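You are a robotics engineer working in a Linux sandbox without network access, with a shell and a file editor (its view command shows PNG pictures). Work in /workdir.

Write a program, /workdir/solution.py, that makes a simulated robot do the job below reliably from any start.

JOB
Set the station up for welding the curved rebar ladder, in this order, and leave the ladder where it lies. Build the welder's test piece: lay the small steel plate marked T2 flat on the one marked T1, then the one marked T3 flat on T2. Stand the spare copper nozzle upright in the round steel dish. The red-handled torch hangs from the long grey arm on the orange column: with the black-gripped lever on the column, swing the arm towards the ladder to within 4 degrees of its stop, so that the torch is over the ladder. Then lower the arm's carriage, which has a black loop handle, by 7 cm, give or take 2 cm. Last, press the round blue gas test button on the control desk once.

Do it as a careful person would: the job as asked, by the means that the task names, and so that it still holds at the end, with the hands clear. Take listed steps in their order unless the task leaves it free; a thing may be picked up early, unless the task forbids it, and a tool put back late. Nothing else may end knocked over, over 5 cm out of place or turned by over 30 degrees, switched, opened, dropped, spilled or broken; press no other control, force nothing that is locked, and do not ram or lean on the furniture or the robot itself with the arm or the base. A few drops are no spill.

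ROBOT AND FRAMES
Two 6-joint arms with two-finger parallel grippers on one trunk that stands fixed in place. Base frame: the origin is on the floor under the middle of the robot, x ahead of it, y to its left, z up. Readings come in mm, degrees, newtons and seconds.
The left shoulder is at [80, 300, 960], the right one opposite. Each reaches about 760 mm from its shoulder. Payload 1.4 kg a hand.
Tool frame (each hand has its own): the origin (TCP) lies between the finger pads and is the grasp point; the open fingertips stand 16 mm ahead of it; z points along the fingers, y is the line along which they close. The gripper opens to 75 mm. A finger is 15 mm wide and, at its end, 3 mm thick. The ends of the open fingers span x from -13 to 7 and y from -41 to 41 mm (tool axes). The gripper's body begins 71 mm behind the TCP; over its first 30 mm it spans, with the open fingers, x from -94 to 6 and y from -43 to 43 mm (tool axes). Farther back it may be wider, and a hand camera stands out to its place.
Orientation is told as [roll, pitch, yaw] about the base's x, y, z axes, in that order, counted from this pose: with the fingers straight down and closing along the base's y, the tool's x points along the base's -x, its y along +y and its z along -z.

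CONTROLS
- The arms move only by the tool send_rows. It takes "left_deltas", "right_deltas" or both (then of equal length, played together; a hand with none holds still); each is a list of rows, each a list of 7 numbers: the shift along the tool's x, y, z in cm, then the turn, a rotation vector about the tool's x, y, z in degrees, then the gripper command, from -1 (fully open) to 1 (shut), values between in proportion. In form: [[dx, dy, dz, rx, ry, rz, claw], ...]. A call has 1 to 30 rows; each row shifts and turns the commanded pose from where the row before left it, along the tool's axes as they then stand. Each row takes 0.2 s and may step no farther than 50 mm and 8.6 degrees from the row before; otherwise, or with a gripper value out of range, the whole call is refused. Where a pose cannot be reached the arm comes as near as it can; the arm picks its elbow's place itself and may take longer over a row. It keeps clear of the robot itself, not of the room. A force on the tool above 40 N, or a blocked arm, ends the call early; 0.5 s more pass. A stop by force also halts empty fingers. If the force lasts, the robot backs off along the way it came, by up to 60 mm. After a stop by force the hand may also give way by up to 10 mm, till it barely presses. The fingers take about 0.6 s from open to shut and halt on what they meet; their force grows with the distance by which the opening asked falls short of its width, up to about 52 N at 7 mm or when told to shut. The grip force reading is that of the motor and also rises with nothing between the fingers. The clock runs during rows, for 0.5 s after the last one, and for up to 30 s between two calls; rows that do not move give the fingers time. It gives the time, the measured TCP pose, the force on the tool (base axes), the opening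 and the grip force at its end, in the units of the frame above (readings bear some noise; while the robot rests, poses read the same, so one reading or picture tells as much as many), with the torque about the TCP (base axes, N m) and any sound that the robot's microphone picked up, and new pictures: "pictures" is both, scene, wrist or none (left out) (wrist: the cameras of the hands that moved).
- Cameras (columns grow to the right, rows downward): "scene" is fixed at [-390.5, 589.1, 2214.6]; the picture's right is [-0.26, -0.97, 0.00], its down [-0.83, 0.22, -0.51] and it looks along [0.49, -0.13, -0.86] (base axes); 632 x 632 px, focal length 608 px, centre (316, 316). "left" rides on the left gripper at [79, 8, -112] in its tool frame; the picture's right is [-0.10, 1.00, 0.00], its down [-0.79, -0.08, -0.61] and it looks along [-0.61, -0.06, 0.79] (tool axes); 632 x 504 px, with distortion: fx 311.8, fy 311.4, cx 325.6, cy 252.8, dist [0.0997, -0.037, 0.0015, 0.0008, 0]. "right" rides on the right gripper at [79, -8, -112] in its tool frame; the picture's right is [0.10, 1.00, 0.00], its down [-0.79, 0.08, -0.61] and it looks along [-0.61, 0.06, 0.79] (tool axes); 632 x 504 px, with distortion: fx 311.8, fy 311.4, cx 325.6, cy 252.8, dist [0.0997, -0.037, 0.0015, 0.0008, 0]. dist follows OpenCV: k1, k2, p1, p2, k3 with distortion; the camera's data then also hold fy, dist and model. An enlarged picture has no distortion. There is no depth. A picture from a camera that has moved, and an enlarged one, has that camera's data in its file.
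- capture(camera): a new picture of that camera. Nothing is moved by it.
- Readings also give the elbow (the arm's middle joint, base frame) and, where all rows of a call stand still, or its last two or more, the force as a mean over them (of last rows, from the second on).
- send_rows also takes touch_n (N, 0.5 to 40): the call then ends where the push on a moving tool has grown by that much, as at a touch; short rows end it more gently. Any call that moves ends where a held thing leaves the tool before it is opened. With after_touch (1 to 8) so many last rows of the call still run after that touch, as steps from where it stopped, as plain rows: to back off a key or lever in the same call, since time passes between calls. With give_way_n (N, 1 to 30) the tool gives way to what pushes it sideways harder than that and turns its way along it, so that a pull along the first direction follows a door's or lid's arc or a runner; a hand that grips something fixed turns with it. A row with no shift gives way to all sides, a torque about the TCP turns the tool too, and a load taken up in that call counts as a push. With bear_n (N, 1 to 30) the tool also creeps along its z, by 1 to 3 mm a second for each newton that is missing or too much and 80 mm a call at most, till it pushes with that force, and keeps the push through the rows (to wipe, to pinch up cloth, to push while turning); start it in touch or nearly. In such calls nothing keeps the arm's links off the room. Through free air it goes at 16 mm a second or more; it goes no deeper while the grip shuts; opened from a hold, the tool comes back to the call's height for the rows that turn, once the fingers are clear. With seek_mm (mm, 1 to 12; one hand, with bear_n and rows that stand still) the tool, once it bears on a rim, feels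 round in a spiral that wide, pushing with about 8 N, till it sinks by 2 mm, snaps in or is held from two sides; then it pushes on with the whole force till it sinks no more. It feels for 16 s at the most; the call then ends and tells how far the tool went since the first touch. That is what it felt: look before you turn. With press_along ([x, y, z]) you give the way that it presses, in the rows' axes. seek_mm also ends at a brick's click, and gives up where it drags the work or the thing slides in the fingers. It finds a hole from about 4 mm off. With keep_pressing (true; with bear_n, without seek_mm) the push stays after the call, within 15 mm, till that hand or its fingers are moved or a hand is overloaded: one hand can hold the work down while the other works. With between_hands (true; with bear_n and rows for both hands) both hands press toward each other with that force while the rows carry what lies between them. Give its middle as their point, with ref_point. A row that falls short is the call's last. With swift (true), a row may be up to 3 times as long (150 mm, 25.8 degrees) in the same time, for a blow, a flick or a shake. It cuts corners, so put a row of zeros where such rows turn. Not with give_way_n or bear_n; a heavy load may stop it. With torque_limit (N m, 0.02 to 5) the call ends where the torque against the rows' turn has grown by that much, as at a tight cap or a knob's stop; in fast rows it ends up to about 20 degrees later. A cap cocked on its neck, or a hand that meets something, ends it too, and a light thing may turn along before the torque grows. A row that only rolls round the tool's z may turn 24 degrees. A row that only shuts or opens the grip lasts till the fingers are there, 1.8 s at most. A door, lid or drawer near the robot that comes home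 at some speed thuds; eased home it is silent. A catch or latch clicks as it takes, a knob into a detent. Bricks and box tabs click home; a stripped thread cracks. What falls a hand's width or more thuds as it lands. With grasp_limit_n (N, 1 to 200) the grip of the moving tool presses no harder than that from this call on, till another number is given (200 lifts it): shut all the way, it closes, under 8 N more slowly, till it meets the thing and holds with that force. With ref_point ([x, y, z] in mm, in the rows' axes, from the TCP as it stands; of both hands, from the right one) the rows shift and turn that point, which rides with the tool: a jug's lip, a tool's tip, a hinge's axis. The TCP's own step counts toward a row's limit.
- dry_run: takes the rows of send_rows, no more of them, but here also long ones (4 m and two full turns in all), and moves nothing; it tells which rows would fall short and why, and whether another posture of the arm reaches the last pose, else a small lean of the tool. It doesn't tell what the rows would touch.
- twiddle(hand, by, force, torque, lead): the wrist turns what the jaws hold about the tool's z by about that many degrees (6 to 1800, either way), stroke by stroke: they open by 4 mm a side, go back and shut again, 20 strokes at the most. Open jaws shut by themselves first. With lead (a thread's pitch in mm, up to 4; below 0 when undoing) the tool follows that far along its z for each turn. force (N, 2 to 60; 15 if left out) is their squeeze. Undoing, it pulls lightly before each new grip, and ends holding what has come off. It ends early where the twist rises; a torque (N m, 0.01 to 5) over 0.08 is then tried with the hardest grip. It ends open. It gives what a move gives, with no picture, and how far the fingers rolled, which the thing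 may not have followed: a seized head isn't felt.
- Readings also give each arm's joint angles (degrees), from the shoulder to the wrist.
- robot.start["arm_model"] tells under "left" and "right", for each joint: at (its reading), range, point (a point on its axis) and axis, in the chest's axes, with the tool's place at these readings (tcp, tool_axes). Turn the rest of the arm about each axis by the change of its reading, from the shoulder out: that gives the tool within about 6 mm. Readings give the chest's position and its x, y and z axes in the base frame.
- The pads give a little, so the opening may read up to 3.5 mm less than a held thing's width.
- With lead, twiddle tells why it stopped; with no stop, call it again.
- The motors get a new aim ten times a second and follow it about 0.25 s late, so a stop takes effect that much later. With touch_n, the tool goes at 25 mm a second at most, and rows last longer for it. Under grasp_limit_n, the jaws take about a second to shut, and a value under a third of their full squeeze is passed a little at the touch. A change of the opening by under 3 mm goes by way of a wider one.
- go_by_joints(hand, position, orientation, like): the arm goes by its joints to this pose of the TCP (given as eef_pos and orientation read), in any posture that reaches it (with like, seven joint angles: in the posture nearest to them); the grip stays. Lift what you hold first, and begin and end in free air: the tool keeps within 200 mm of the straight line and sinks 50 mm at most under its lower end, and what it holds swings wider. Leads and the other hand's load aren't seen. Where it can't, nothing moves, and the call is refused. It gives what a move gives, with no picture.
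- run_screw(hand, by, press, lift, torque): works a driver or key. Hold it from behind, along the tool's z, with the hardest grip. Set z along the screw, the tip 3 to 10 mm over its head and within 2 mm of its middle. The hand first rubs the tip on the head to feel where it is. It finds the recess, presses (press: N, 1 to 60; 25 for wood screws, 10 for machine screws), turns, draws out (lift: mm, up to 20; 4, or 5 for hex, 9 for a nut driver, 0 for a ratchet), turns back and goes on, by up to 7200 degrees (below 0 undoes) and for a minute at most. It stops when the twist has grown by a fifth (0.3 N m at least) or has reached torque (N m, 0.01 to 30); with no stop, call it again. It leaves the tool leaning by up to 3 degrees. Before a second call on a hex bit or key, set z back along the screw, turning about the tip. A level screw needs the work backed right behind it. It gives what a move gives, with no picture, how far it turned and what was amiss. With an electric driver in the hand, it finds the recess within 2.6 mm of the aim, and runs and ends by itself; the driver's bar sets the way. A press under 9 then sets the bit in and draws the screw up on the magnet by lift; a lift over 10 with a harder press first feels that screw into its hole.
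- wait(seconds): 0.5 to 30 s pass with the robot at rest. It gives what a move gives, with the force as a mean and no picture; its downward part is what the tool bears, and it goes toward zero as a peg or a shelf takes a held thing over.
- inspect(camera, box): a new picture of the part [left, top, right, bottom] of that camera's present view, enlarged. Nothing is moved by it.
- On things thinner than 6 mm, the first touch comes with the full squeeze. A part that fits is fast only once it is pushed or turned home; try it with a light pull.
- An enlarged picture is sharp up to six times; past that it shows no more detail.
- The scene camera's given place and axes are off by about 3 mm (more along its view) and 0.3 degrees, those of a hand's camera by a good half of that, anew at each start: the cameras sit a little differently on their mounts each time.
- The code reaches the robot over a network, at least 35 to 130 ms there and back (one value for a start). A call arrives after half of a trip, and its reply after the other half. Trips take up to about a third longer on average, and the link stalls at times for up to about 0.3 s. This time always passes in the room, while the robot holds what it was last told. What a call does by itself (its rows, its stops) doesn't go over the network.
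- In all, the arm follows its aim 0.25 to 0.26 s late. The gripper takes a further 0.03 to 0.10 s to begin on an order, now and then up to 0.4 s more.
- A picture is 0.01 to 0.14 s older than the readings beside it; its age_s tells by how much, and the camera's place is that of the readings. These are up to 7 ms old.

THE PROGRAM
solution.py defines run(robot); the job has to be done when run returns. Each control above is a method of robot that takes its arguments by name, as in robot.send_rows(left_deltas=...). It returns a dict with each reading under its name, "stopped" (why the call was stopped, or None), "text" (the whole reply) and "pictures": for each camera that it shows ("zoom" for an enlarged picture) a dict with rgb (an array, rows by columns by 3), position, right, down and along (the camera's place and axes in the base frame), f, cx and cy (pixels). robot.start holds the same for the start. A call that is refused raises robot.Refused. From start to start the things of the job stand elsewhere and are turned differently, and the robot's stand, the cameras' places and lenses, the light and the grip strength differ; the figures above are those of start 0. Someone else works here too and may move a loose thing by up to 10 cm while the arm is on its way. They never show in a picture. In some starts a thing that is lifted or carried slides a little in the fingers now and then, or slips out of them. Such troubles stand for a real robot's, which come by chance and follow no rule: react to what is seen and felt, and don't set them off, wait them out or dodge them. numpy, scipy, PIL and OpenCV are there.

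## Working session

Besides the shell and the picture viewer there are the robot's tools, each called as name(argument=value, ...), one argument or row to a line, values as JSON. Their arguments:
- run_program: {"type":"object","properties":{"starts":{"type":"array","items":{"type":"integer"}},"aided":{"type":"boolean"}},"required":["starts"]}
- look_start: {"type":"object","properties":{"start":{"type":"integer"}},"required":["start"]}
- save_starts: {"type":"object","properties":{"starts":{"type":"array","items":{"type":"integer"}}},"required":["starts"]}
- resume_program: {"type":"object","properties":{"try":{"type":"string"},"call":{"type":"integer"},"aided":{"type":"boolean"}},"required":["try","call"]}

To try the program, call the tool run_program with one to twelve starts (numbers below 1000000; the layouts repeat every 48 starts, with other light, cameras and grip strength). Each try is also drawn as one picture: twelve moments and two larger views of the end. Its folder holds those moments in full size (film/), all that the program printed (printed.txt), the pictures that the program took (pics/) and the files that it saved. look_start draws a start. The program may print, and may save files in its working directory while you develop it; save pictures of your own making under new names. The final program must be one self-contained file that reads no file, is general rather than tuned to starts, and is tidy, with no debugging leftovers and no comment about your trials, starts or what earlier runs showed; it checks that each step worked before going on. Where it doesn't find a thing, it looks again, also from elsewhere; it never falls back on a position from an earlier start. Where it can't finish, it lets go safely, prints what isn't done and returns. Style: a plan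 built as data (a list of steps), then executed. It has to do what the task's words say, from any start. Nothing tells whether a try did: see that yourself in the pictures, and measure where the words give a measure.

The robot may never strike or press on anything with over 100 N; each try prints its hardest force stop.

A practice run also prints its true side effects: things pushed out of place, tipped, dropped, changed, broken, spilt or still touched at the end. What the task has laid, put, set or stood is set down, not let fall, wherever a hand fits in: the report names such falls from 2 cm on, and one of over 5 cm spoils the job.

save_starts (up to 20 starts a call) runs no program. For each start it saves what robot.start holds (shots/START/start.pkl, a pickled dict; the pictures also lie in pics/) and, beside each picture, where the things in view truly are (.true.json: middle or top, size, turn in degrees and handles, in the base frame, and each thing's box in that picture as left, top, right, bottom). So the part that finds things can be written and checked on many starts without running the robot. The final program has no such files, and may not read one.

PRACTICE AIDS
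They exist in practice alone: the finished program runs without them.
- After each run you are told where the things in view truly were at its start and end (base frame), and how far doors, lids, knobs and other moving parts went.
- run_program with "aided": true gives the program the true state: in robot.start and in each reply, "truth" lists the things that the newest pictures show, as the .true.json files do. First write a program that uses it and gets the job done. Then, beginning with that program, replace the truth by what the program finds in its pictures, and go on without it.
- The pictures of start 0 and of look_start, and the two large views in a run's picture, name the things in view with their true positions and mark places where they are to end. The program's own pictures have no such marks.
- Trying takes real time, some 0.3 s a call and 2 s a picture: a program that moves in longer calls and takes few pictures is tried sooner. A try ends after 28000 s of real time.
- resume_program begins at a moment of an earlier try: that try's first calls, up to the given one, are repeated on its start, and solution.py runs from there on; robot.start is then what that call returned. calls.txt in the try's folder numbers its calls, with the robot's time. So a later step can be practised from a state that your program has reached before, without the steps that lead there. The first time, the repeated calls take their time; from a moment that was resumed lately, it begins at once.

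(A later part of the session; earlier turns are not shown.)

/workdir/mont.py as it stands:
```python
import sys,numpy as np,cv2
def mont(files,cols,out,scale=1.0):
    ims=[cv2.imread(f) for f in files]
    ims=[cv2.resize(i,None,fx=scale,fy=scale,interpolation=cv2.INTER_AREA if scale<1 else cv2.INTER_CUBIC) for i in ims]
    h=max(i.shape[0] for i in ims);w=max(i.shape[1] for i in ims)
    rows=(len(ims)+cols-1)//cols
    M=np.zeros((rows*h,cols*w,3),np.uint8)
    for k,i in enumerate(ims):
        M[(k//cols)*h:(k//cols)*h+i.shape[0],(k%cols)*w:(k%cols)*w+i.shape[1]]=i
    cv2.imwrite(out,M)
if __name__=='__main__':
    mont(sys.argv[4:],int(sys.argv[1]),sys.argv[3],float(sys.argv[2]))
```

View /workdir/v/m1.png

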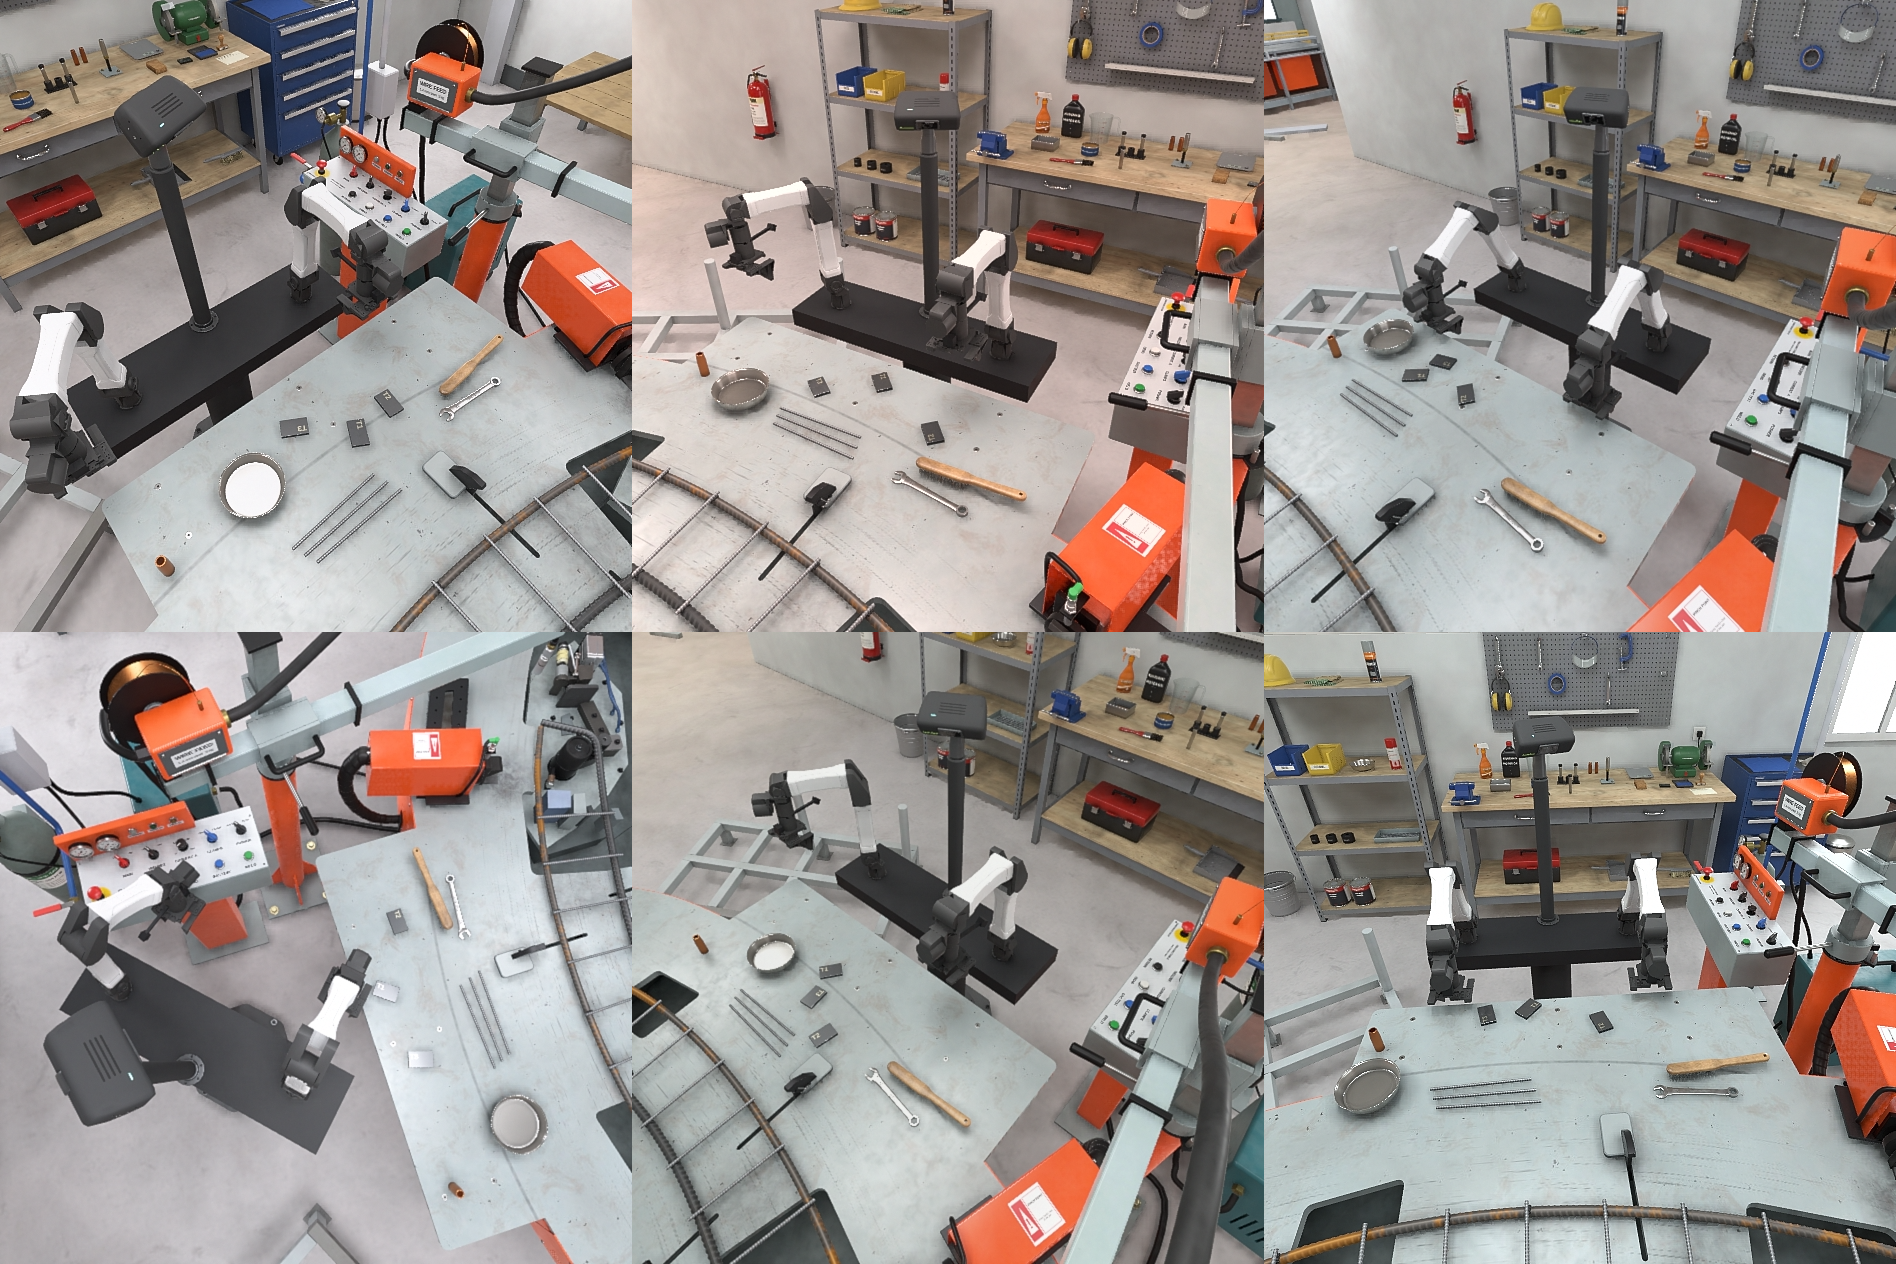

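save_starts(
  starts=[48,49,50,51,52,53,54,55,56,57,58,59,60,61,62,63,64,65,66,67],
)

```text
shots/48: start.pkl, pics/000_scene.true.json, pics/000_right.true.json, pics/000_left.true.json
shots/49: start.pkl, pics/000_scene.true.json, pics/000_right.true.json, pics/000_left.true.json
shots/50: start.pkl, pics/000_scene.true.json, pics/000_right.true.json, pics/000_left.true.json
shots/51: start.pkl, pics/000_scene.true.json, pics/000_right.true.json, pics/000_left.true.json
shots/52: start.pkl, pics/000_scene.true.json, pics/000_right.true.json, pics/000_left.true.json
shots/53: start.pkl, pics/000_scene.true.json, pics/000_right.true.json, pics/000_left.true.json
shots/54: start.pkl, pics/000_scene.true.json, pics/000_right.true.json, pics/000_left.true.json
shots/55: start.pkl, pics/000_scene.true.json, pics/000_right.true.json, pics/000_left.true.json
shots/56: start.pkl, pics/000_scene.true.json, pics/000_right.true.json, pics/000_left.true.json
shots/57: start.pkl, pics/000_scene.true.json, pics/000_right.true.json, pics/000_left.true.json
shots/58: start.pkl, pics/000_scene.true.json, pics/000_right.true.json, pics/000_left.true.json
shots/59: start.pkl, pics/000_scene.true.json, pics/000_right.true.json, pics/000_left.true.json
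shots/60: start.pkl, pics/000_scene.true.json, pics/000_right.true.json, pics/000_left.true.json
shots/61: start.pkl, pics/000_scene.true.json, pics/000_right.true.json, pics/000_left.true.json
shots/62: start.pkl, pics/000_scene.true.json, pics/000_right.true.json, pics/000_left.true.json
shots/63: start.pkl, pics/000_scene.true.json, pics/000_right.true.json, pics/000_left.true.json
shots/64: start.pkl, pics/000_scene.true.json, pics/000_right.true.json, pics/000_left.true.json
shots/65: start.pkl, pics/000_scene.true.json, pics/000_right.true.json, pics/000_left.true.json
shots/66: start.pkl, pics/000_scene.true.json, pics/000_right.true.json, pics/000_left.true.json
shots/67: start.pkl, pics/000_scene.true.json, pics/000_right.true.json, pics/000_left.true.json
```

```bash
cd /workdir; cat > tab.py <<'E'
import pickle,json,glob,numpy as np,os
def things(s):
    th={}
    for c in ['scene','left','right']:
        t=json.load(open(f'shots/{s}/pics/000_{c}.true.json'))['things']
        for x in t:
            key=(x['name'],tuple(x['centre']))
            if key not in th: th[key]=x
    return list(th.values())
def station(s):
    th=things(s)
    lv=[x for x in th if x['name']=='torch swing lever']
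    bt=[x for x in th if x['name']=='gas test button']
    if not lv or not bt: return None
    p=np.array(lv[0]['pivot'][:2]);b=np.array(bt[0]['centre'][:2])
    v=b-p
    yaw=np.arctan2(v[1],v[0])-np.arctan2(725-959,18-272)
    return p,yaw
if __name__=='__main__':
  names=set()
  for s in sorted(map(int,os.listdir('shots'))):
    d=pickle.load(open(f'shots/{s}/start.pkl','rb'))
    st=station(s); th=things(s)
    names|={x['name'] for x in th}
    if st is None: print(s,'none');continue
    p,yaw=st
    R=np.array([[np.cos(yaw),np.sin(yaw)],[-np.sin(yaw),np.cos(yaw)]])
    f=lambda x:(R@(np.array(x[:2])-p)).round().astype(int).tolist()
    lv=[x for x in th if x['name']=='torch swing lever'][0]
    cr=[x for x in th if x['name']=='torch lift carriage']
    print(s,p,round(np.degrees(yaw)),lv['now'],cr[0]['now'] if cr else None,'C',[f(x['centre']) for x in th if 'coupon' in x['name']],'N',[f(x['centre'])+[x['tilt']] for x in th if 'nozzle' in x['name']],'D',[f(x['centre']) for x in th if 'dish' in x['name']],'B',[f(x['centre']) for x in th if 'brush' in x['name']],np.round(d['left_eef_pos']).astype(int),np.round(d['right_eef_pos']).astype(int))
  print(names)
E
python3 tab.py
```

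```text
0 [272. 959.] 0 25.0 90.0 C [[191, -843], [308, -830], [274, -970]] N [[336, -1337, 0]] D [[114, -1180]] B [[333, -499]] [ 306  302 1034] [ 238 -464 1035]
1 [472. 859.] 0 25.0 90.0 C [[201, -787], [118, -929], [90, -1068]] N [[164, -1314, 0]] D [[91, -1203]] B [[333, -499]] [398 303 886] [ 307 -299  884]
2 [272. 959.] 0 25.0 90.0 C [[266, -746], [277, -865], [164, -979]] N [[253, -1383, 0]] D [[229, -1149]] B [[333, -499]] [ 304  300 1033] [ 244 -469 1034]
3 [272. 959.] 0 25.0 90.0 C [[223, -655], [117, -875], [214, -1018]] N [[315, -1343, 0]] D [[339, -1177]] B [[333, -499]] [ 307  300 1033] [ 237 -463 1035]
4 [422. 909.] 0 25.0 90.0 C [[181, -918], [211, -1093], [125, -1072]] N [[289, -1363, 0]] D [[157, -1274]] B [[333, -499]] [398 303 886] [ 397 -298  885]
5 [871. 203.] 315 25.0 90.0 C [[205, -559], [105, -749], [136, -958]] N [[106, -1298, 0]] D [[323, -1194]] B [] [302 246 886] [ 308 -299  884]
6 [272. 959.] 0 25.0 90.0 C [[393, -844], [230, -1003], [327, -967]] N [[444, -1378, 0]] D [[314, -1180]] B [[333, -499]] [ 303  300 1032] [ 237 -462 1034]
7 [422. 909.] 0 25.0 90.0 C [[141, -772], [70, -980], [85, -1101]] N [[181, -1381, 0]] D [[324, -1362]] B [[333, -499]] [394 303 886] [ 396 -298  884]
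8 [472. 859.] 0 25.0 90.0 C [[87, -740], [150, -970], [162, -1049]] N [[49, -1341, 0]] D [[126, -1194]] B [[333, -499]] [398 302 886] [ 398 -300  884]
9 [835. 238.] 315 25.0 90.0 C [[113, -563], [182, -723], [213, -921]] N [[360, -1161, 0]] D [[125, -1047]] B [] [299 245 890] [ 299 -244  884]
10 [472. 859.] 0 25.0 90.0 C [[88, -755], [84, -906], [68, -1031]] N [[247, -1323, 0]] D [[94, -1306]] B [[333, -499]] [400 304 886] [ 399 -300  884]
11 [871. 203.] 315 25.0 90.0 C [[138, -636], [244, -816], [137, -919]] N [[318, -1177, 0]] D [[175, -1191]] B [] [299 244 885] [ 194 -523  980]
12 [272. 959.] 0 25.0 90.0 C [[270, -836], [365, -924], [198, -1026]] N [[403, -1440, 0]] D [[396, -1303]] B [[333, -499]] [ 306  302 1033] [ 237 -462 1034]
13 [871. 203.] 315 25.0 90.0 C [[183, -727], [256, -820], [224, -953]] N [[155, -1320, 0]] D [[130, -1117]] B [] [300 245 886] [ 190 -524  980]
14 [472. 859.] 0 25.0 90.0 C [[158, -684], [61, -974], [96, -1062]] N [[163, -1329, 0]] D [[88, -1209]] B [[333, -499]] [399 303 886] [ 308 -299  885]
15 [871. 203.] 315 25.0 90.0 C [[201, -753], [106, -764], [161, -916]] N [[131, -1294, 0]] D [[177, -1101]] B [] [299 246 885] [ 196 -521  984]
16 [871. 274.] 315 25.0 90.0 C [[142, -656], [269, -865], [265, -989]] N [[80, -1225, 0]] D [[127, -1061]] B [] [307 302 886] [ 222 -501  982]
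17 none
18 [472. 859.] 0 25.0 90.0 C [[228, -754], [121, -904], [182, -1149]] N [[177, -1383, 0]] D [[218, -1275]] B [[333, -499]] [397 303 885] [ 397 -300  884]
19 none
20 [422. 909.] 0 25.0 90.0 C [[118, -928], [211, -842], [166, -1067]] N [[220, -1359, 0]] D [[131, -1236]] B [[333, -499]] [397 303 885] [ 306 -299  884]
21 [272. 959.] 0 25.0 90.0 C [[353, -823], [342, -913], [179, -1033]] N [[232, -1400, 0]] D [[250, -1221]] B [[333, -499]] [ 306  301 1033] [ 237 -463 1035]
22 [422. 909.] 0 25.0 90.0 C [[154, -819], [145, -926], [223, -1068]] N [[146, -1395, 0]] D [[292, -1361]] B [[333, -499]] [397 303 885] [ 396 -300  884]
23 [622. 809.] 0 25.0 90.0 C [[68, -681], [83, -905], [93, -1006]] N [[90, -1365, 0]] D [[99, -1189]] B [] [393 297 892] [ 397 -297  884]
24 [422. 909.] 0 25.0 90.0 C [[252, -786], [69, -912], [123, -1009]] N [[197, -1362, 0]] D [[110, -1249]] B [[333, -499]] [397 303 885] [ 306 -301  884]
25 [871. 274.] 315 25.0 90.0 C [[215, -612], [179, -745], [161, -846]] N [[130, -1292, 0]] D [[144, -1052]] B [] [305 302 886] [ 299 -244  884]
26 [272. 959.] 0 25.0 90.0 C [[203, -798], [341, -945], [215, -992]] N [[236, -1333, 0]] D [[354, -1286]] B [[333, -499]] [ 310  302 1033] [ 236 -463 1035]
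27 [472. 859.] 0 25.0 90.0 C [[258, -626], [202, -783], [259, -896]] N [[170, -1333, 0]] D [[153, -1093]] B [[333, -499]] [397 303 885] [ 399 -300  884]
28 [272. 859.] 0 25.0 90.0 C [[252, -907], [401, -960], [374, -1056]] N [[430, -1386, 0]] D [[220, -1187]] B [[333, -499]] [ 305  302 1034] [ 240 -465 1035]
29 [272. 959.] 0 25.0 90.0 C [[111, -790], [228, -858], [107, -1042]] N [[232, -1376, 0]] D [[301, -1243]] B [[333, -499]] [ 305  301 1033] [ 236 -462 1034]
30 [272. 959.] 0 25.0 90.0 C [[285, -762], [367, -907], [245, -991]] N [[246, -1329, 0]] D [[341, -1197]] B [[333, -499]] [ 311  300 1033] [ 237 -462 1034]
31 [871. 203.] 315 25.0 90.0 C [[254, -761], [145, -846], [248, -851]] N [[104, -1178, 0]] D [[142, -1007]] B [] [300 246 885] [ 199 -520  980]
32 [472. 859.] 0 25.0 90.0 C [[207, -836], [81, -945], [115, -1103]] N [[224, -1370, 0]] D [[128, -1250]] B [[333, -499]] [399 303 886] [ 397 -298  884]
33 [472. 859.] 0 25.0 90.0 C [[197, -812], [205, -1052], [64, -1083]] N [[102, -1419, 0]] D [[166, -1233]] B [[333, -499]] [398 303 886] [ 397 -300  884]
34 [472. 859.] 0 25.0 90.0 C [[149, -827], [56, -904], [79, -988]] N [[100, -1401, 0]] D [[88, -1189]] B [[333, -499]] [399 303 885] [ 304 -299  884]
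35 [472. 859.] 0 25.0 90.0 C [[89, -814], [67, -921], [192, -1082]] N [[93, -1324, 0]] D [[227, -1305]] B [[333, -499]] [397 302 885] [ 398 -299  884]
48 none
49 [472. 859.] 0 25.0 90.0 C [[201, -787], [118, -929], [90, -1068]] N [[164, -1314, 0]] D [[91, -1203]] B [[333, -499]] [398 303 886] [ 307 -299  884]
50 [272. 959.] 0 25.0 90.0 C [[266, -746], [277, -865], [164, -979]] N [[253, -1383, 0]] D [[229, -1149]] B [[333, -499]] [ 304  300 1032] [ 244 -469 1034]
51 [272. 959.] 0 25.0 90.0 C [[223, -655], [117, -875], [214, -1018]] N [[315, -1343, 0]] D [[339, -1177]] B [[333, -499]] [ 307  300 1033] [ 237 -463 1035]
52 [422. 909.] 0 25.0 90.0 C [[181, -918], [211, -1093], [125, -1072]] N [[289, -1363, 0]] D [[157, -1274]] B [[333, -499]] [398 303 886] [ 397 -298  885]
53 [871. 203.] 315 25.0 90.0 C [[205, -559], [105, -749], [136, -958]] N [[106, -1298, 0]] D [[323, -1194]] B [] [302 244 886] [ 307 -299  884]
54 [272. 959.] 0 25.0 90.0 C [[393, -844], [230, -1003], [327, -967]] N [[444, -1378, 0]] D [[314, -1180]] B [[333, -499]] [ 303  302 1033] [ 237 -462 1034]
55 none
56 [472. 859.] 0 25.0 90.0 C [[87, -740], [150, -970], [162, -1049]] N [[49, -1341, 0]] D [[126, -1194]] B [[333, -499]] [398 303 886] [ 398 -300  885]
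57 [835. 238.] 315 25.0 90.0 C [[113, -563], [182, -723], [213, -921]] N [[360, -1161, 0]] D [[125, -1047]] B [] [299 245 890] [ 299 -244  884]
58 [472. 859.] 0 25.0 90.0 C [[88, -755], [84, -906], [68, -1031]] N [[247, -1323, 0]] D [[94, -1306]] B [[333, -499]] [399 303 885] [ 399 -300  884]
59 [871. 203.] 315 25.0 90.0 C [[138, -636], [244, -816], [137, -919]] N [[318, -1177, 0]] D [[175, -1191]] B [] [299 245 885] [ 195 -522  980]
60 [272. 959.] 0 25.0 90.0 C [[270, -836], [365, -924], [198, -1026]] N [[403, -1440, 0]] D [[396, -1303]] B [[333, -499]] [ 306  301 1033] [ 237 -462 1034]
61 [871. 203.] 315 25.0 90.0 C [[183, -727], [256, -820], [224, -953]] N [[155, -1320, 0]] D [[130, -1117]] B [] [300 245 886] [ 190 -524  980]
62 [472. 859.] 0 25.0 90.0 C [[158, -684], [61, -974], [96, -1062]] N [[163, -1329, 0]] D [[88, -1209]] B [[333, -499]] [399 303 886] [ 309 -299  885]
63 [871. 203.] 315 25.0 90.0 C [[201, -753], [106, -764], [161, -916]] N [[131, -1294, 0]] D [[177, -1101]] B [] [299 246 885] [ 196 -521  984]
64 [871. 274.] 315 25.0 90.0 C [[142, -656], [269, -865], [265, -989]] N [[80, -1225, 0]] D [[127, -1061]] B [] [307 302 886] [ 222 -501  982]
65 [272. 959.] 0 25.0 90.0 C [[259, -860], [236, -960], [246, -1052]] N [[422, -1385, 0]] D [[308, -1269]] B [[333, -499]] [ 305  300 1033] [ 235 -461 1034]
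66 [472. 859.] 0 25.0 90.0 C [[228, -754], [121, -904], [182, -1149]] N [[177, -1383, 0]] D [[218, -1275]] B [[333, -499]] [397 302 885] [ 397 -300  884]
67 [871. 203.] 315 25.0 90.0 C [[227, -813], [205, -907], [185, -1018]] N [[167, -1381, 0]] D [[189, -1267]] B [] [299 243 885] [ 174 -532  980]
{'torch swing lever', 'wire brush', 'bend button', 'ribbed cross bar', 'pusher valve knob', 'emergency stop button', 'clamp valve knob', 'curved rebar ladder', 'torch lift carriage', 'return button', 'copper gas nozzle', 'steel test coupon', 'welder switch', 'spanner', 'current dial', 'main switch', 'gas test button', 'steel parts dish', 'weld button'}
```

```bash
cd /workdir; python3 mont.py 4 0.75 v/m1.png shots/{17,19,48,55,9,11,13,15,16,23,25,28}/pics/000_scene.png
```

```text
(no output)
```

View /workdir/v/m1.png

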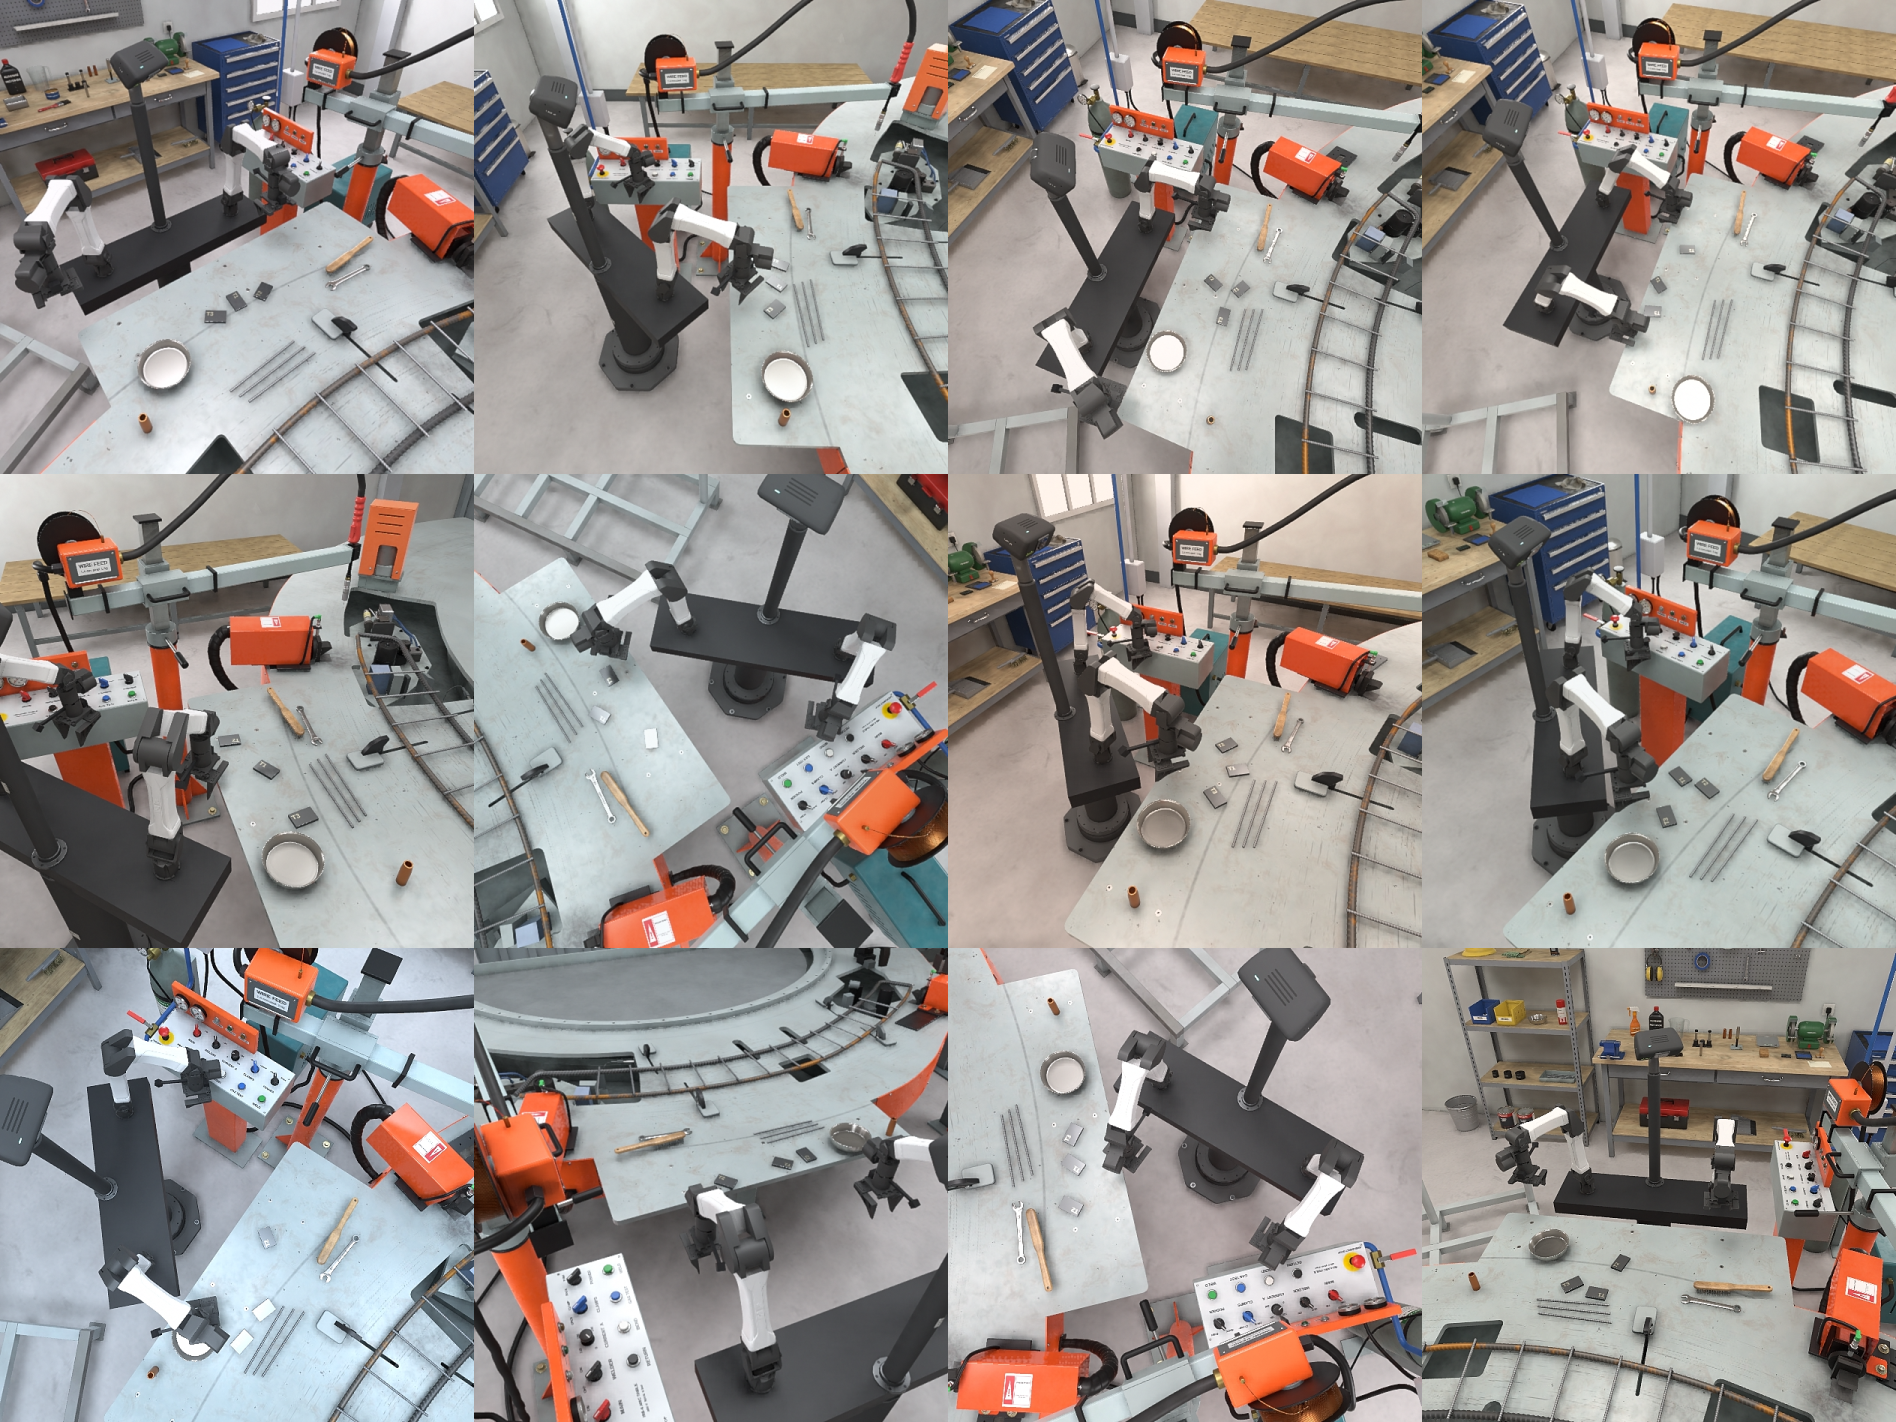

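```bash
cd /workdir; python3 mont.py 3 1 v/m1.png shots/5/pics/000_left.png shots/11/pics/000_right.png shots/3/pics/000_left.png shots/13/pics/000_right.png shots/23/pics/000_right.png shots/9/pics/000_right.png
```

```text
(no output)
```

View /workdir/v/m1.png

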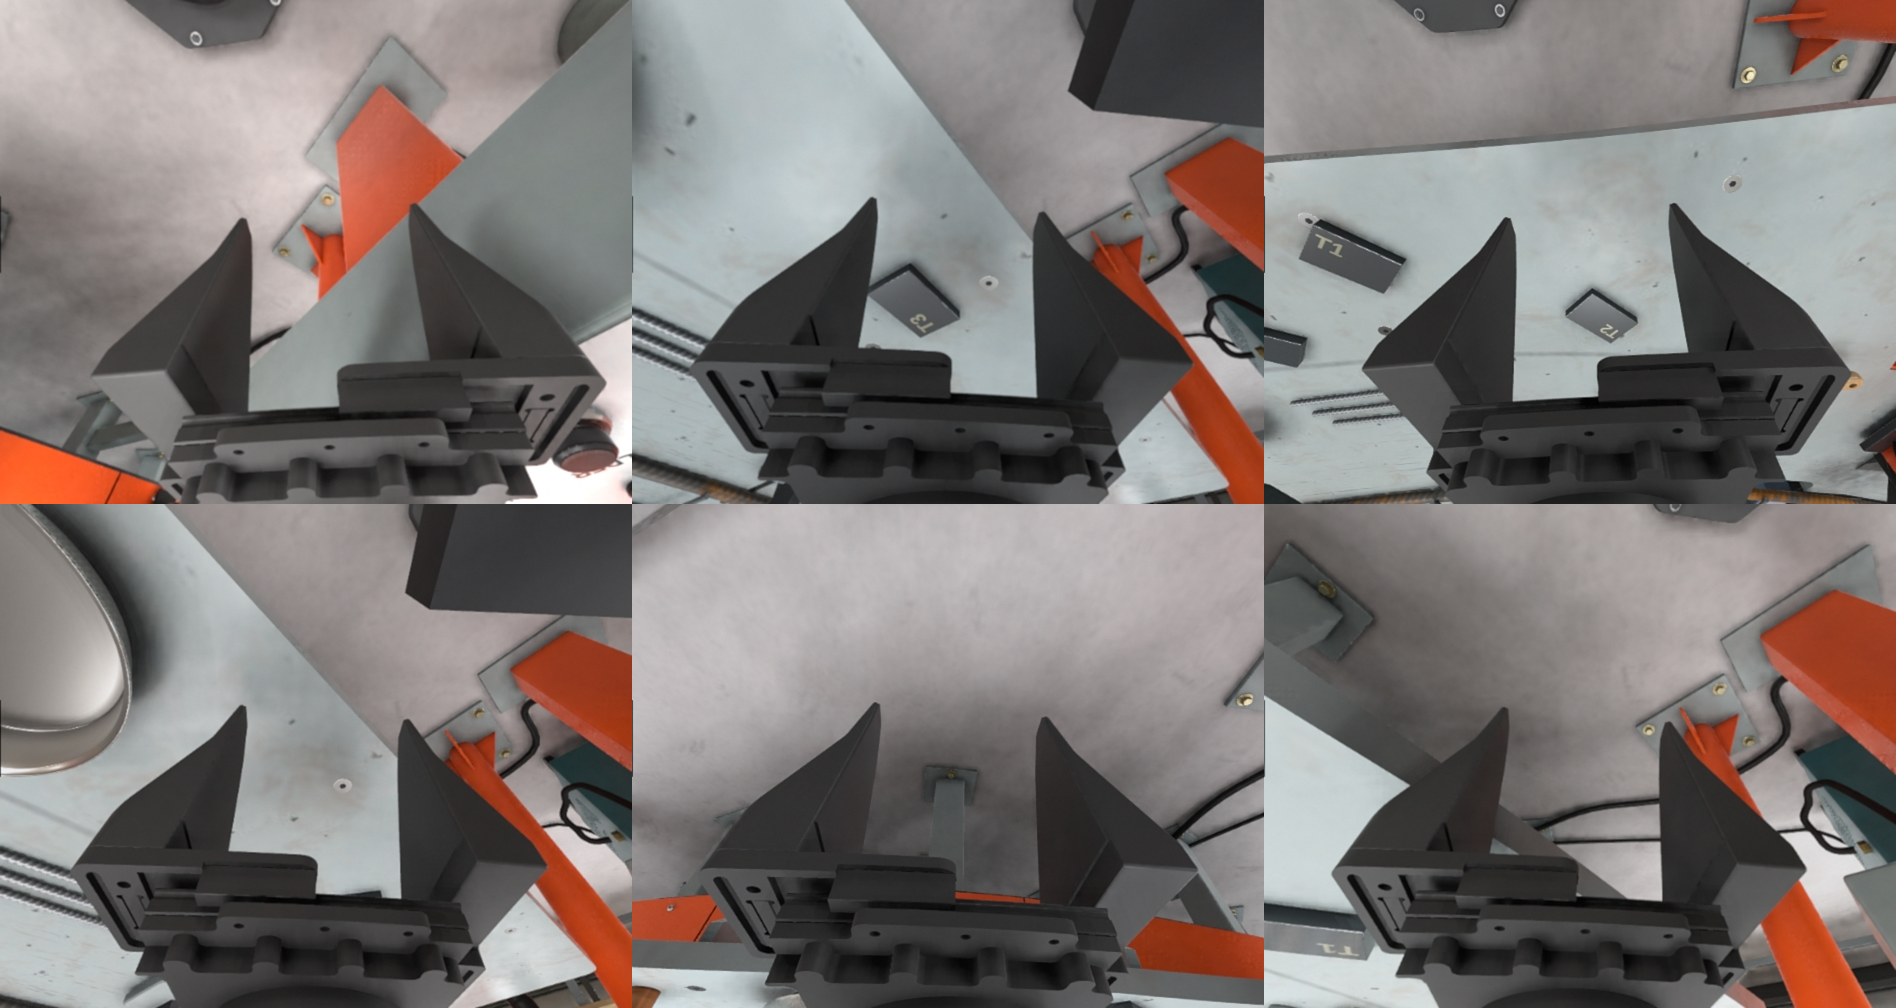

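```bash
cd /workdir; cat > kin.py <<'E'
import numpy as np
from scipy.spatial.transform import Rotation as Rot
DOWN=np.diag([-1.,1,-1])
def rz(a): return Rot.from_euler('z',a,degrees=True).as_matrix()
def ry(a): return Rot.from_euler('y',a,degrees=True).as_matrix()
def rx(a): return Rot.from_euler('x',a,degrees=True).as_matrix()
def ori2R(o): return Rot.from_euler('xyz',o,degrees=True).as_matrix()@DOWN
def R2ori(R): return Rot.from_matrix(R@DOWN).as_euler('xyz',degrees=True)
def fk_model(m,q,chest):
    R=np.eye(3);t=np.zeros(3)
    for i in range(7):
        ax=np.array(m['axis'][i]); 
        if not ax.any(): continue
        p=np.array(m['point'][i]);Ri=Rot.from_rotvec(ax/np.linalg.norm(ax)*np.radians(q[i]-m['at'][i])).as_matrix()
        t=t+R@(p-Ri@p);R=R@Ri
    return R@np.array(m['tcp'])+t+chest,R@np.array(m['tool_axes']).T
L1,L2,B2,L3,L4,OFF=264.,252.24,13.76,73.9,166.6,44.
LO=np.array([-148,-88,2,-88,2,-118.]);HI=np.array([173,118,175,88,178,118.])
def fk(hand,q):
    s=1 if hand=='left' else -1
    A=rz(-s*q[0]);o=np.array([60,300.*s,960])
    sh=o+A@[20,0,0]; el=sh+A@ry(q[1])@[0,0,L1]; w1=el+A@ry(q[1]+q[2]-B2)@[0,0,L2]
    P=A@ry(q[1]+q[2]+q[3]); w2=w1+P@[0,0,L3]
    R=P@rx(-s*(q[4]-90))@rz(-s*q[5])
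    return w2+R@[OFF,0,L4],R,(sh,el,w1,w2)
def ik(hand,p,R):
    s=1 if hand=='left' else -1
    w2=p-R@[OFF,0,L4]-[60,300.*s,960]
    a=np.degrees(np.arctan2(w2[1],w2[0]));A=rz(a)
    M=A.T@R; z=M[:,2]
    ph=np.degrees(np.arctan2(z[0],z[2]))%360
    b=np.degrees(np.arcsin(np.clip(-z[1],-1,1)))
    N=(ry(ph)@rx(b)).T@M
    c=np.degrees(np.arctan2(N[1,0],N[0,0]))
    w1=A.T@w2-[20,0,0]-ry(ph)@[0,0,L3]
    d=np.hypot(w1[0],w1[2])
    ce=(d*d-L1**2-L2**2)/(2*L1*L2)
    if abs(ce)>1: return None,d
    e=np.degrees(np.arccos(ce))
    q2=np.degrees(np.arctan2(w1[0],w1[2])-np.arctan2(L2*np.sin(np.radians(e)),L1+L2*np.cos(np.radians(e))))
    q4=e+B2
    return np.array([-s*a,q2,q4,ph-q2-q4,90-s*b,-s*c]),d
if __name__=='__main__':
    import pickle
    rng=np.random.default_rng(0)
    for st in [0,5,11]:
        d=pickle.load(open(f'shots/{st}/start.pkl','rb'))
        for h in ['left','right']:
            m=d['arm_model'][h]
            for k in range(3):
                q=np.array(m['at'])+(rng.uniform(-30,30,7) if k else 0)
                p,R=fk_model(m,q,np.array(d['chest position']))
                q6=np.delete(q,2)
                p2,R2,_=fk(h,q6)
                print(st,h,(p2-p).round(1),np.degrees(Rot.from_matrix(R.T@R2).as_rotvec()).round(2),(ik(h,p2,R2)[0]-q6).round(2))
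            print(ori2R(d[h+'_orientation']).round(3).T.tolist(),m['tool_axes'])
E
python3 kin.py
```

```text
0 left [-0.1 -0.1 -0.3] [ 0.    0.01 -0.  ] [ 0. -0.  0.  0.  0.  0.]
0 left [-0.  -0.  -0.3] [-0.    0.01  0.  ] [-0.  0. -0.  0.  0.  0.]
0 left [-0.1 -0.  -0.2] [0.01 0.01 0.  ] [-0. -0.  0.  0.  0. -0.]
[[-1.0, 0.002, -0.003], [0.002, 1.0, 0.007], [0.004, 0.007, -1.0]] [[-1.0, 0.0011, -0.0036], [0.0011, 1.0, 0.007], [0.0037, 0.007, -1.0]]
0 right [-0.1 -0.1 -0.2] [-0.01  0.01  0.  ] [ 0. -0.  0. -0.  0.  0.]
0 right [ 0.  -0.1 -0.2] [-0.01  0.01  0.  ] [ 0.  0. -0.  0.  0.  0.]
0 right [-0.3 -0.2 -0.2] [-0.    0.01 -0.  ] [ 0. -0.  0.  0. -0.  0.]
[[-1.0, 0.003, -0.005], [0.004, 1.0, -0.014], [0.005, -0.014, -1.0]] [[-1.0, 0.0033, -0.0051], [0.0034, 0.9999, -0.0147], [0.005, -0.0147, -0.9999]]
5 left [ 0.2 -0.3 -0.1] [-0. -0.  0.] [-0.  0. -0. -0.  0. -0.]
5 left [ 0.3 -0.2 -0.1] [-0. -0.  0.] [-0.  0.  0. -0.  0. -0.]
5 left [ 0.2 -0.2 -0.1] [-0.01 -0.    0.  ] [0. 0. 0. 0. 0. 0.]
[[-1.0, 0.0, -0.016], [-0.0, 1.0, 0.002], [0.016, 0.002, -1.0]] [[-0.9999, 0.0001, -0.0159], [0.0001, 1.0, 0.0022], [0.0159, 0.0022, -0.9999]]
5 right [ 0.1 -0.2 -0.1] [ 0.    0.01 -0.  ] [ 0.  0.  0. -0.  0.  0.]
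5 right [ 0.2 -0.3 -0.1] [ 0.    0.01 -0.  ] [-0. -0.  0.  0.  0.  0.]
5 right [ 0.1 -0.2 -0.1] [ 0.    0.01 -0.  ] [-0. -0.  0.  0.  0.  0.]
[[-1.0, -0.002, -0.009], [-0.002, 1.0, 0.01], [0.009, 0.01, -1.0]] [[-1.0, -0.001, -0.0094], [-0.0011, 0.9999, 0.0112], [0.0094, 0.0112, -0.9999]]
11 left [ 0.1 -0.1 -0.2] [ 0. -0. -0.] [-0.  0.  0. -0.  0. -0.]
11 left [ 0.1 -0.2 -0.1] [-0. -0.  0.] [ 0. -0.  0.  0.  0. -0.]
11 left [ 0.1 -0.1 -0.2] [ 0. -0. -0.] [-0.  0. -0.  0.  0. -0.]
[[-1.0, 0.0, -0.002], [0.0, 1.0, -0.007], [0.002, -0.007, -1.0]] [[-1.0, -0.0005, -0.0022], [-0.0005, 1.0, -0.0077], [0.0022, -0.0077, -1.0]]
11 right [ 0.  -0.1 -0.2] [-0.01  0.01  0.01] [-0.  0.  0. -0.  0.  0.]
11 right [-0.   0.  -0.1] [-0.01  0.01  0.01] [-0.  0. -0.  0.  0. -0.]
11 right [-0.1 -0.1 -0.1] [-0.    0.01  0.01] [ 0.  0.  0. -0.  0. -0.]
[[-1.0, 0.002, 0.016], [0.002, 1.0, 0.003], [-0.016, 0.004, -1.0]] [[-0.9999, 0.002, 0.0148], [0.0021, 1.0, 0.0037], [-0.0148, 0.0037, -0.9999]]
```

```bash
cd /workdir; cat > reach.py <<'E'
from kin import *
from tab import *
def grip_R(yaw,lean,side=0):
    return rz(yaw)@ry(-lean)@rx(side)@DOWN
def ok(h,p,R,m=3,dmax=508):
    q,d=ik(h,np.array(p,float),R)
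    return q is not None and d<dmax and (q>LO+m).all() and (q<HI-m).all()
def minlean(h,p,yaws,leans=sorted(range(-50,55,5),key=abs)):
    for l in leans:
        for y in yaws:
            if ok(h,p,grip_R(y,l)): return l
    return None
if __name__=='__main__':
  for s in list(range(36))+[65,67]:
    if s in (17,19): continue
    th=things(s)
    t=json.load(open(f'shots/{s}/pics/000_scene.true.json'))['things']
    cs=[x for x in th if 'coupon' in x['name']]
    out=[]
    for n,c in zip(['T2','T1','T3'],cs):
        p=c['centre'][:2]+[917]
        out.append(f"{n} "+'/'.join(str(minlean(h,p,[c['yaw'],c['yaw']+180]))+'('+str(minlean(h,p,range(-180,180,15)))+')' for h in ['left','right']).replace('None','-'))
    for x in th:
        if 'nozzle' in x['name'] or 'dish' in x['name']:
            out.append(x['name'][-6:]+' '+str(minlean('right',x['centre'][:2]+[955],range(-180,180,15))))
    print(s,' | '.join(out))
E
python3 reach.py
```

```text
0 T2 5(0)/-(-35) | T1 -(-25)/-(-) | T3 50(-35)/-35(-30) | nozzle 30 | s dish 0
1 T2 -(50)/-(-) | T1 -(50)/35(35) | T3 -(-)/-(-5) | nozzle 40 | s dish -15
2 T2 15(0)/-(-) | T1 25(-20)/-(45) | T3 -10(0)/10(0) | nozzle -5 | s dish 0
3 T2 0(0)/-(-) | T1 0(0)/15(-5) | T3 -(30)/15(0) | nozzle -30 | s dish 35
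4 T2 -(45)/45(40) | T1 -(-)/-50(35) | T3 -(-)/-(-5) | nozzle None | s dish -25
5 T2 -(-)/40(30) | T1 -(-)/0(0) | T3 -(-)/0(0) | nozzle -10 | s dish 40
6 T2 45(45)/-(-) | T1 30(30)/-10(-5) | T3 50(45)/45(40) | nozzle None | s dish 25
7 T2 25(-15)/-(-) | T1 30(30)/0(0) | T3 -(-)/5(0) | nozzle -35 | s dish None
8 T2 -30(-20)/-(50) | T1 -(-)/45(35) | T3 -(-)/35(35) | nozzle -15 | s dish -25
9 T2 -(-)/0(0) | T1 -(-)/0(0) | T3 -(-)/0(0) | nozzle 35 | s dish 0
10 T2 30(-25)/-(50) | T1 -(40)/30(-25) | T3 -(-)/15(-5) | nozzle None | s dish -20
11 T2 -(-)/5(0) | T1 -(-)/0(0) | T3 -(-)/0(0) | nozzle 40 | s dish -5
12 T2 20(-10)/-(45) | T1 45(45)/-(-) | T3 25(-25)/0(0) | nozzle 50 | s dish 45
13 T2 -(-)/5(0) | T1 -(-)/15(0) | T3 -(-)/0(0) | nozzle -25 | s dish 0
14 T2 -(-35)/-(-) | T1 50(45)/20(-5) | T3 -(-)/20(-10) | nozzle 40 | s dish -15
15 T2 -(-)/5(0) | T1 -(-)/0(0) | T3 -(-)/0(0) | nozzle -10 | s dish 0
16 T2 -(-)/0(0) | T1 -(-)/0(0) | T3 -(-)/0(0) | nozzle 0 | s dish 0
18 T2 -(-)/-(-) | T1 -(45)/-(35) | T3 -(-)/-(35) | nozzle 50 | s dish 50
20 T2 -(35)/30(-25) | T1 -(40)/-(-) | T3 -(-)/-45(-20) | nozzle 40 | s dish -10
21 T2 45(35)/-(-) | T1 -(40)/-(50) | T3 25(-15)/0(0) | nozzle -5 | s dish -5
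22 T2 35(30)/50(50) | T1 40(40)/40(35) | T3 -(-)/-(40) | nozzle 30 | s dish None
23 T2 -(50)/-(-) | T1 -(-)/-(-) | T3 -(-)/-(-) | nozzle None | s dish None
24 T2 45(45)/-(-) | T1 30(-15)/-25(-15) | T3 45(45)/-30(-15) | nozzle 35 | s dish -5
25 T2 -(-)/-(-10) | T1 -(-)/0(0) | T3 -(-)/0(0) | nozzle 0 | s dish 0
26 T2 0(0)/-(45) | T1 -(45)/45(45) | T3 35(25)/15(-5) | nozzle 0 | s dish -35
27 T2 -(-)/-(-) | T1 -(50)/-(-) | T3 -(-)/-(-) | nozzle 45 | s dish 35
28 T2 35(35)/25(-10) | T1 -(-)/-(50) | T3 -(-)/-50(35) | nozzle None | s dish 0
29 T2 0(0)/40(30) | T1 10(0)/40(35) | T3 -10(-5)/0(0) | nozzle 0 | s dish -15
30 T2 20(-5)/-(-) | T1 45(45)/-(-) | T3 -35(30)/30(-10) | nozzle -5 | s dish 30
31 T2 -(-)/-(-5) | T1 -(-)/0(0) | T3 -(-)/10(0) | nozzle 0 | s dish 0
32 T2 -(-)/-(-) | T1 45(45)/30(-25) | T3 -(-)/25(-20) | nozzle None | s dish 30
33 T2 -(50)/-(-) | T1 -(-)/45(45) | T3 -(-)/10(0) | nozzle 35 | s dish 40
34 T2 45(45)/-(50) | T1 40(35)/-30(-15) | T3 -(50)/20(-10) | nozzle 35 | s dish -15
35 T2 30(-25)/45(40) | T1 40(40)/-(-20) | T3 -(-)/-(40) | nozzle -20 | s dish None
65 T2 20(-10)/-(40) | T1 25(-20)/30(-20) | T3 -(40)/15(-5) | nozzle 50 | s dish -15
67 T2 -(-)/5(0) | T1 -(-)/0(0) | T3 -(-)/0(0) | nozzle 40 | s dish -25
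```

```bash
cd /workdir; cat > dev.py <<'E'
import numpy as np, cv2, pickle, os
from scipy.spatial.transform import Rotation as Rot
from kin import *
def project(pic,P):
    P=np.atleast_2d(P)-pic['position']
    x,y,z=P@pic['right'],P@pic['down'],P@pic['along']
    x=x/z;y=y/z
    if 'dist' in pic:
        k1,k2,p1,p2,k3=pic['dist'];r=x*x+y*y;g=1+k1*r+k2*r*r+k3*r**3
        x,y=x*g+2*p1*x*y+p2*(r+2*x*x),y*g+p1*(r+2*y*y)+2*p2*x*y
    return np.c_[pic['f']*x+pic['cx'],pic.get('fy',pic['f'])*y+pic['cy']]
def pose(r,h): return np.array(r[h+'_eef_pos']),ori2R(r[h+'_orientation'])
def rows_between(p0,R0,p1,R1,g,step=30,turn=6):
    rv=Rot.from_matrix(R0.T@R1).as_rotvec()
    n=max(1,int(np.ceil(max(np.linalg.norm(p1-p0)/step,np.degrees(np.linalg.norm(rv))/turn))))
    rows=[];R=R0
    for i in range(n):
        rows.append([*(R.T@(p1-p0)/n/10),*np.degrees(rv/n),g]);R=R@Rot.from_rotvec(rv/n).as_matrix()
    return [[float(v) for v in r] for r in rows]
class Arm:
    def __init__(s,robot,h):
        s.robot=robot;s.h=h;s.r=robot.start;s.p,s.R=pose(s.r,h);s.g=-1
    def go(s,p,R=None,g=None,step=30,turn=6,rest=0,tag='',**kw):
        R=s.R if R is None else R; p=np.array(p,float)
        if g is not None: s.g=g
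        rows=rows_between(s.p,s.R,p,R,s.g,step,turn)+[[0,0,0,0,0,0,s.g]]*rest
        while rows:
            k=dict(kw)
            if len(rows)>30: k.pop('pictures',None)
            s.r=s.robot.send_rows(**{s.h+'_deltas':rows[:30]},**k);rows=rows[30:]
            if s.r['stopped']: break
        s.p,s.R=p,R
        q,Q=pose(s.r,s.h)
        print(tag,s.h,'t',s.r['time'],'cmd',p.round(1),'err',(q-p).round(1),np.degrees(Rot.from_matrix(Q@R.T).as_rotvec()).round(1),'F',s.r[s.h+'_contact_force'],'w',s.r[s.h+'_grip_width'],s.r[s.h+'_grasp_force'],s.r['stopped'])
        return s.r
def grip_R(yaw,lean,side=0): return rz(yaw)@ry(-lean)@rx(side)@DOWN
def zoom(robot,P,size):
    pic=robot.start['pictures']['scene'];u,v=project(pic,np.array(P,float))[0]
    u=int(np.clip(u,size/2,632-size/2));v=int(np.clip(v,size/2,632-size/2))
    return robot.inspect(camera='scene',box=[u-size//2,v-size//2,u+size//2,v+size//2])
E
cat > solution.py <<'E'
import sys,os
print(os.getcwd(),os.listdir('.'))
sys.path.insert(0,'/workdir')
from dev import *
def run(robot):
    T=robot.start['truth']
    print(type(T), str(T)[:300])
    L=Arm(robot,'left');R=Arm(robot,'right')
    r=zoom(robot,[305,726,1035],106);print(r['text']);print({k:v for k,v in r['pictures']['zoom'].items() if k!='rgb'},r['pictures']['zoom']['rgb'].shape, list(r))
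    zoom(robot,[298,771,1256],160)
    zoom(robot,[18,725,935],140)
    zoom(robot,[270,300,1100],106)
    zoom(robot,[520,100,905],140)
    zoom(robot,[510,-300,925],200)
    for i in range(3): r=L.go(L.p,tag='still')
    print(r['text'])
    L.go([400,300,1080],pictures='wrist')
    for i in range(2): r=L.go(L.p,tag='still')
    for i in range(4): r=L.go(L.p+[0,0,2],tag='up2')
    for i in range(4): r=L.go(L.p+[0,2,0],tag='y2')
    for i in range(6): r=L.go(L.p+[0,-2,0],tag='y-2')
    for i in range(6): r=L.go(L.p+[0,0,-2],tag='z-2')
    for i in range(6): r=L.go(L.p+[2,0,0],tag='x2')
    r=L.go([520,200,1020],grip_R(-15,30),pictures='wrist')
    print(r['text'])
    r=L.go([620,200,1000],grip_R(-15,45),pictures='wrist')
    r=L.go([750,200,1000],grip_R(-15,45),pictures='wrist')
    print(r['text'])
    r=L.go([620,200,1000],grip_R(-15,45))
    print(robot.dry_run(left_deltas=[[0,0,20,0,0,0,-1]])['text'])
E
```

```text
(no output)
```

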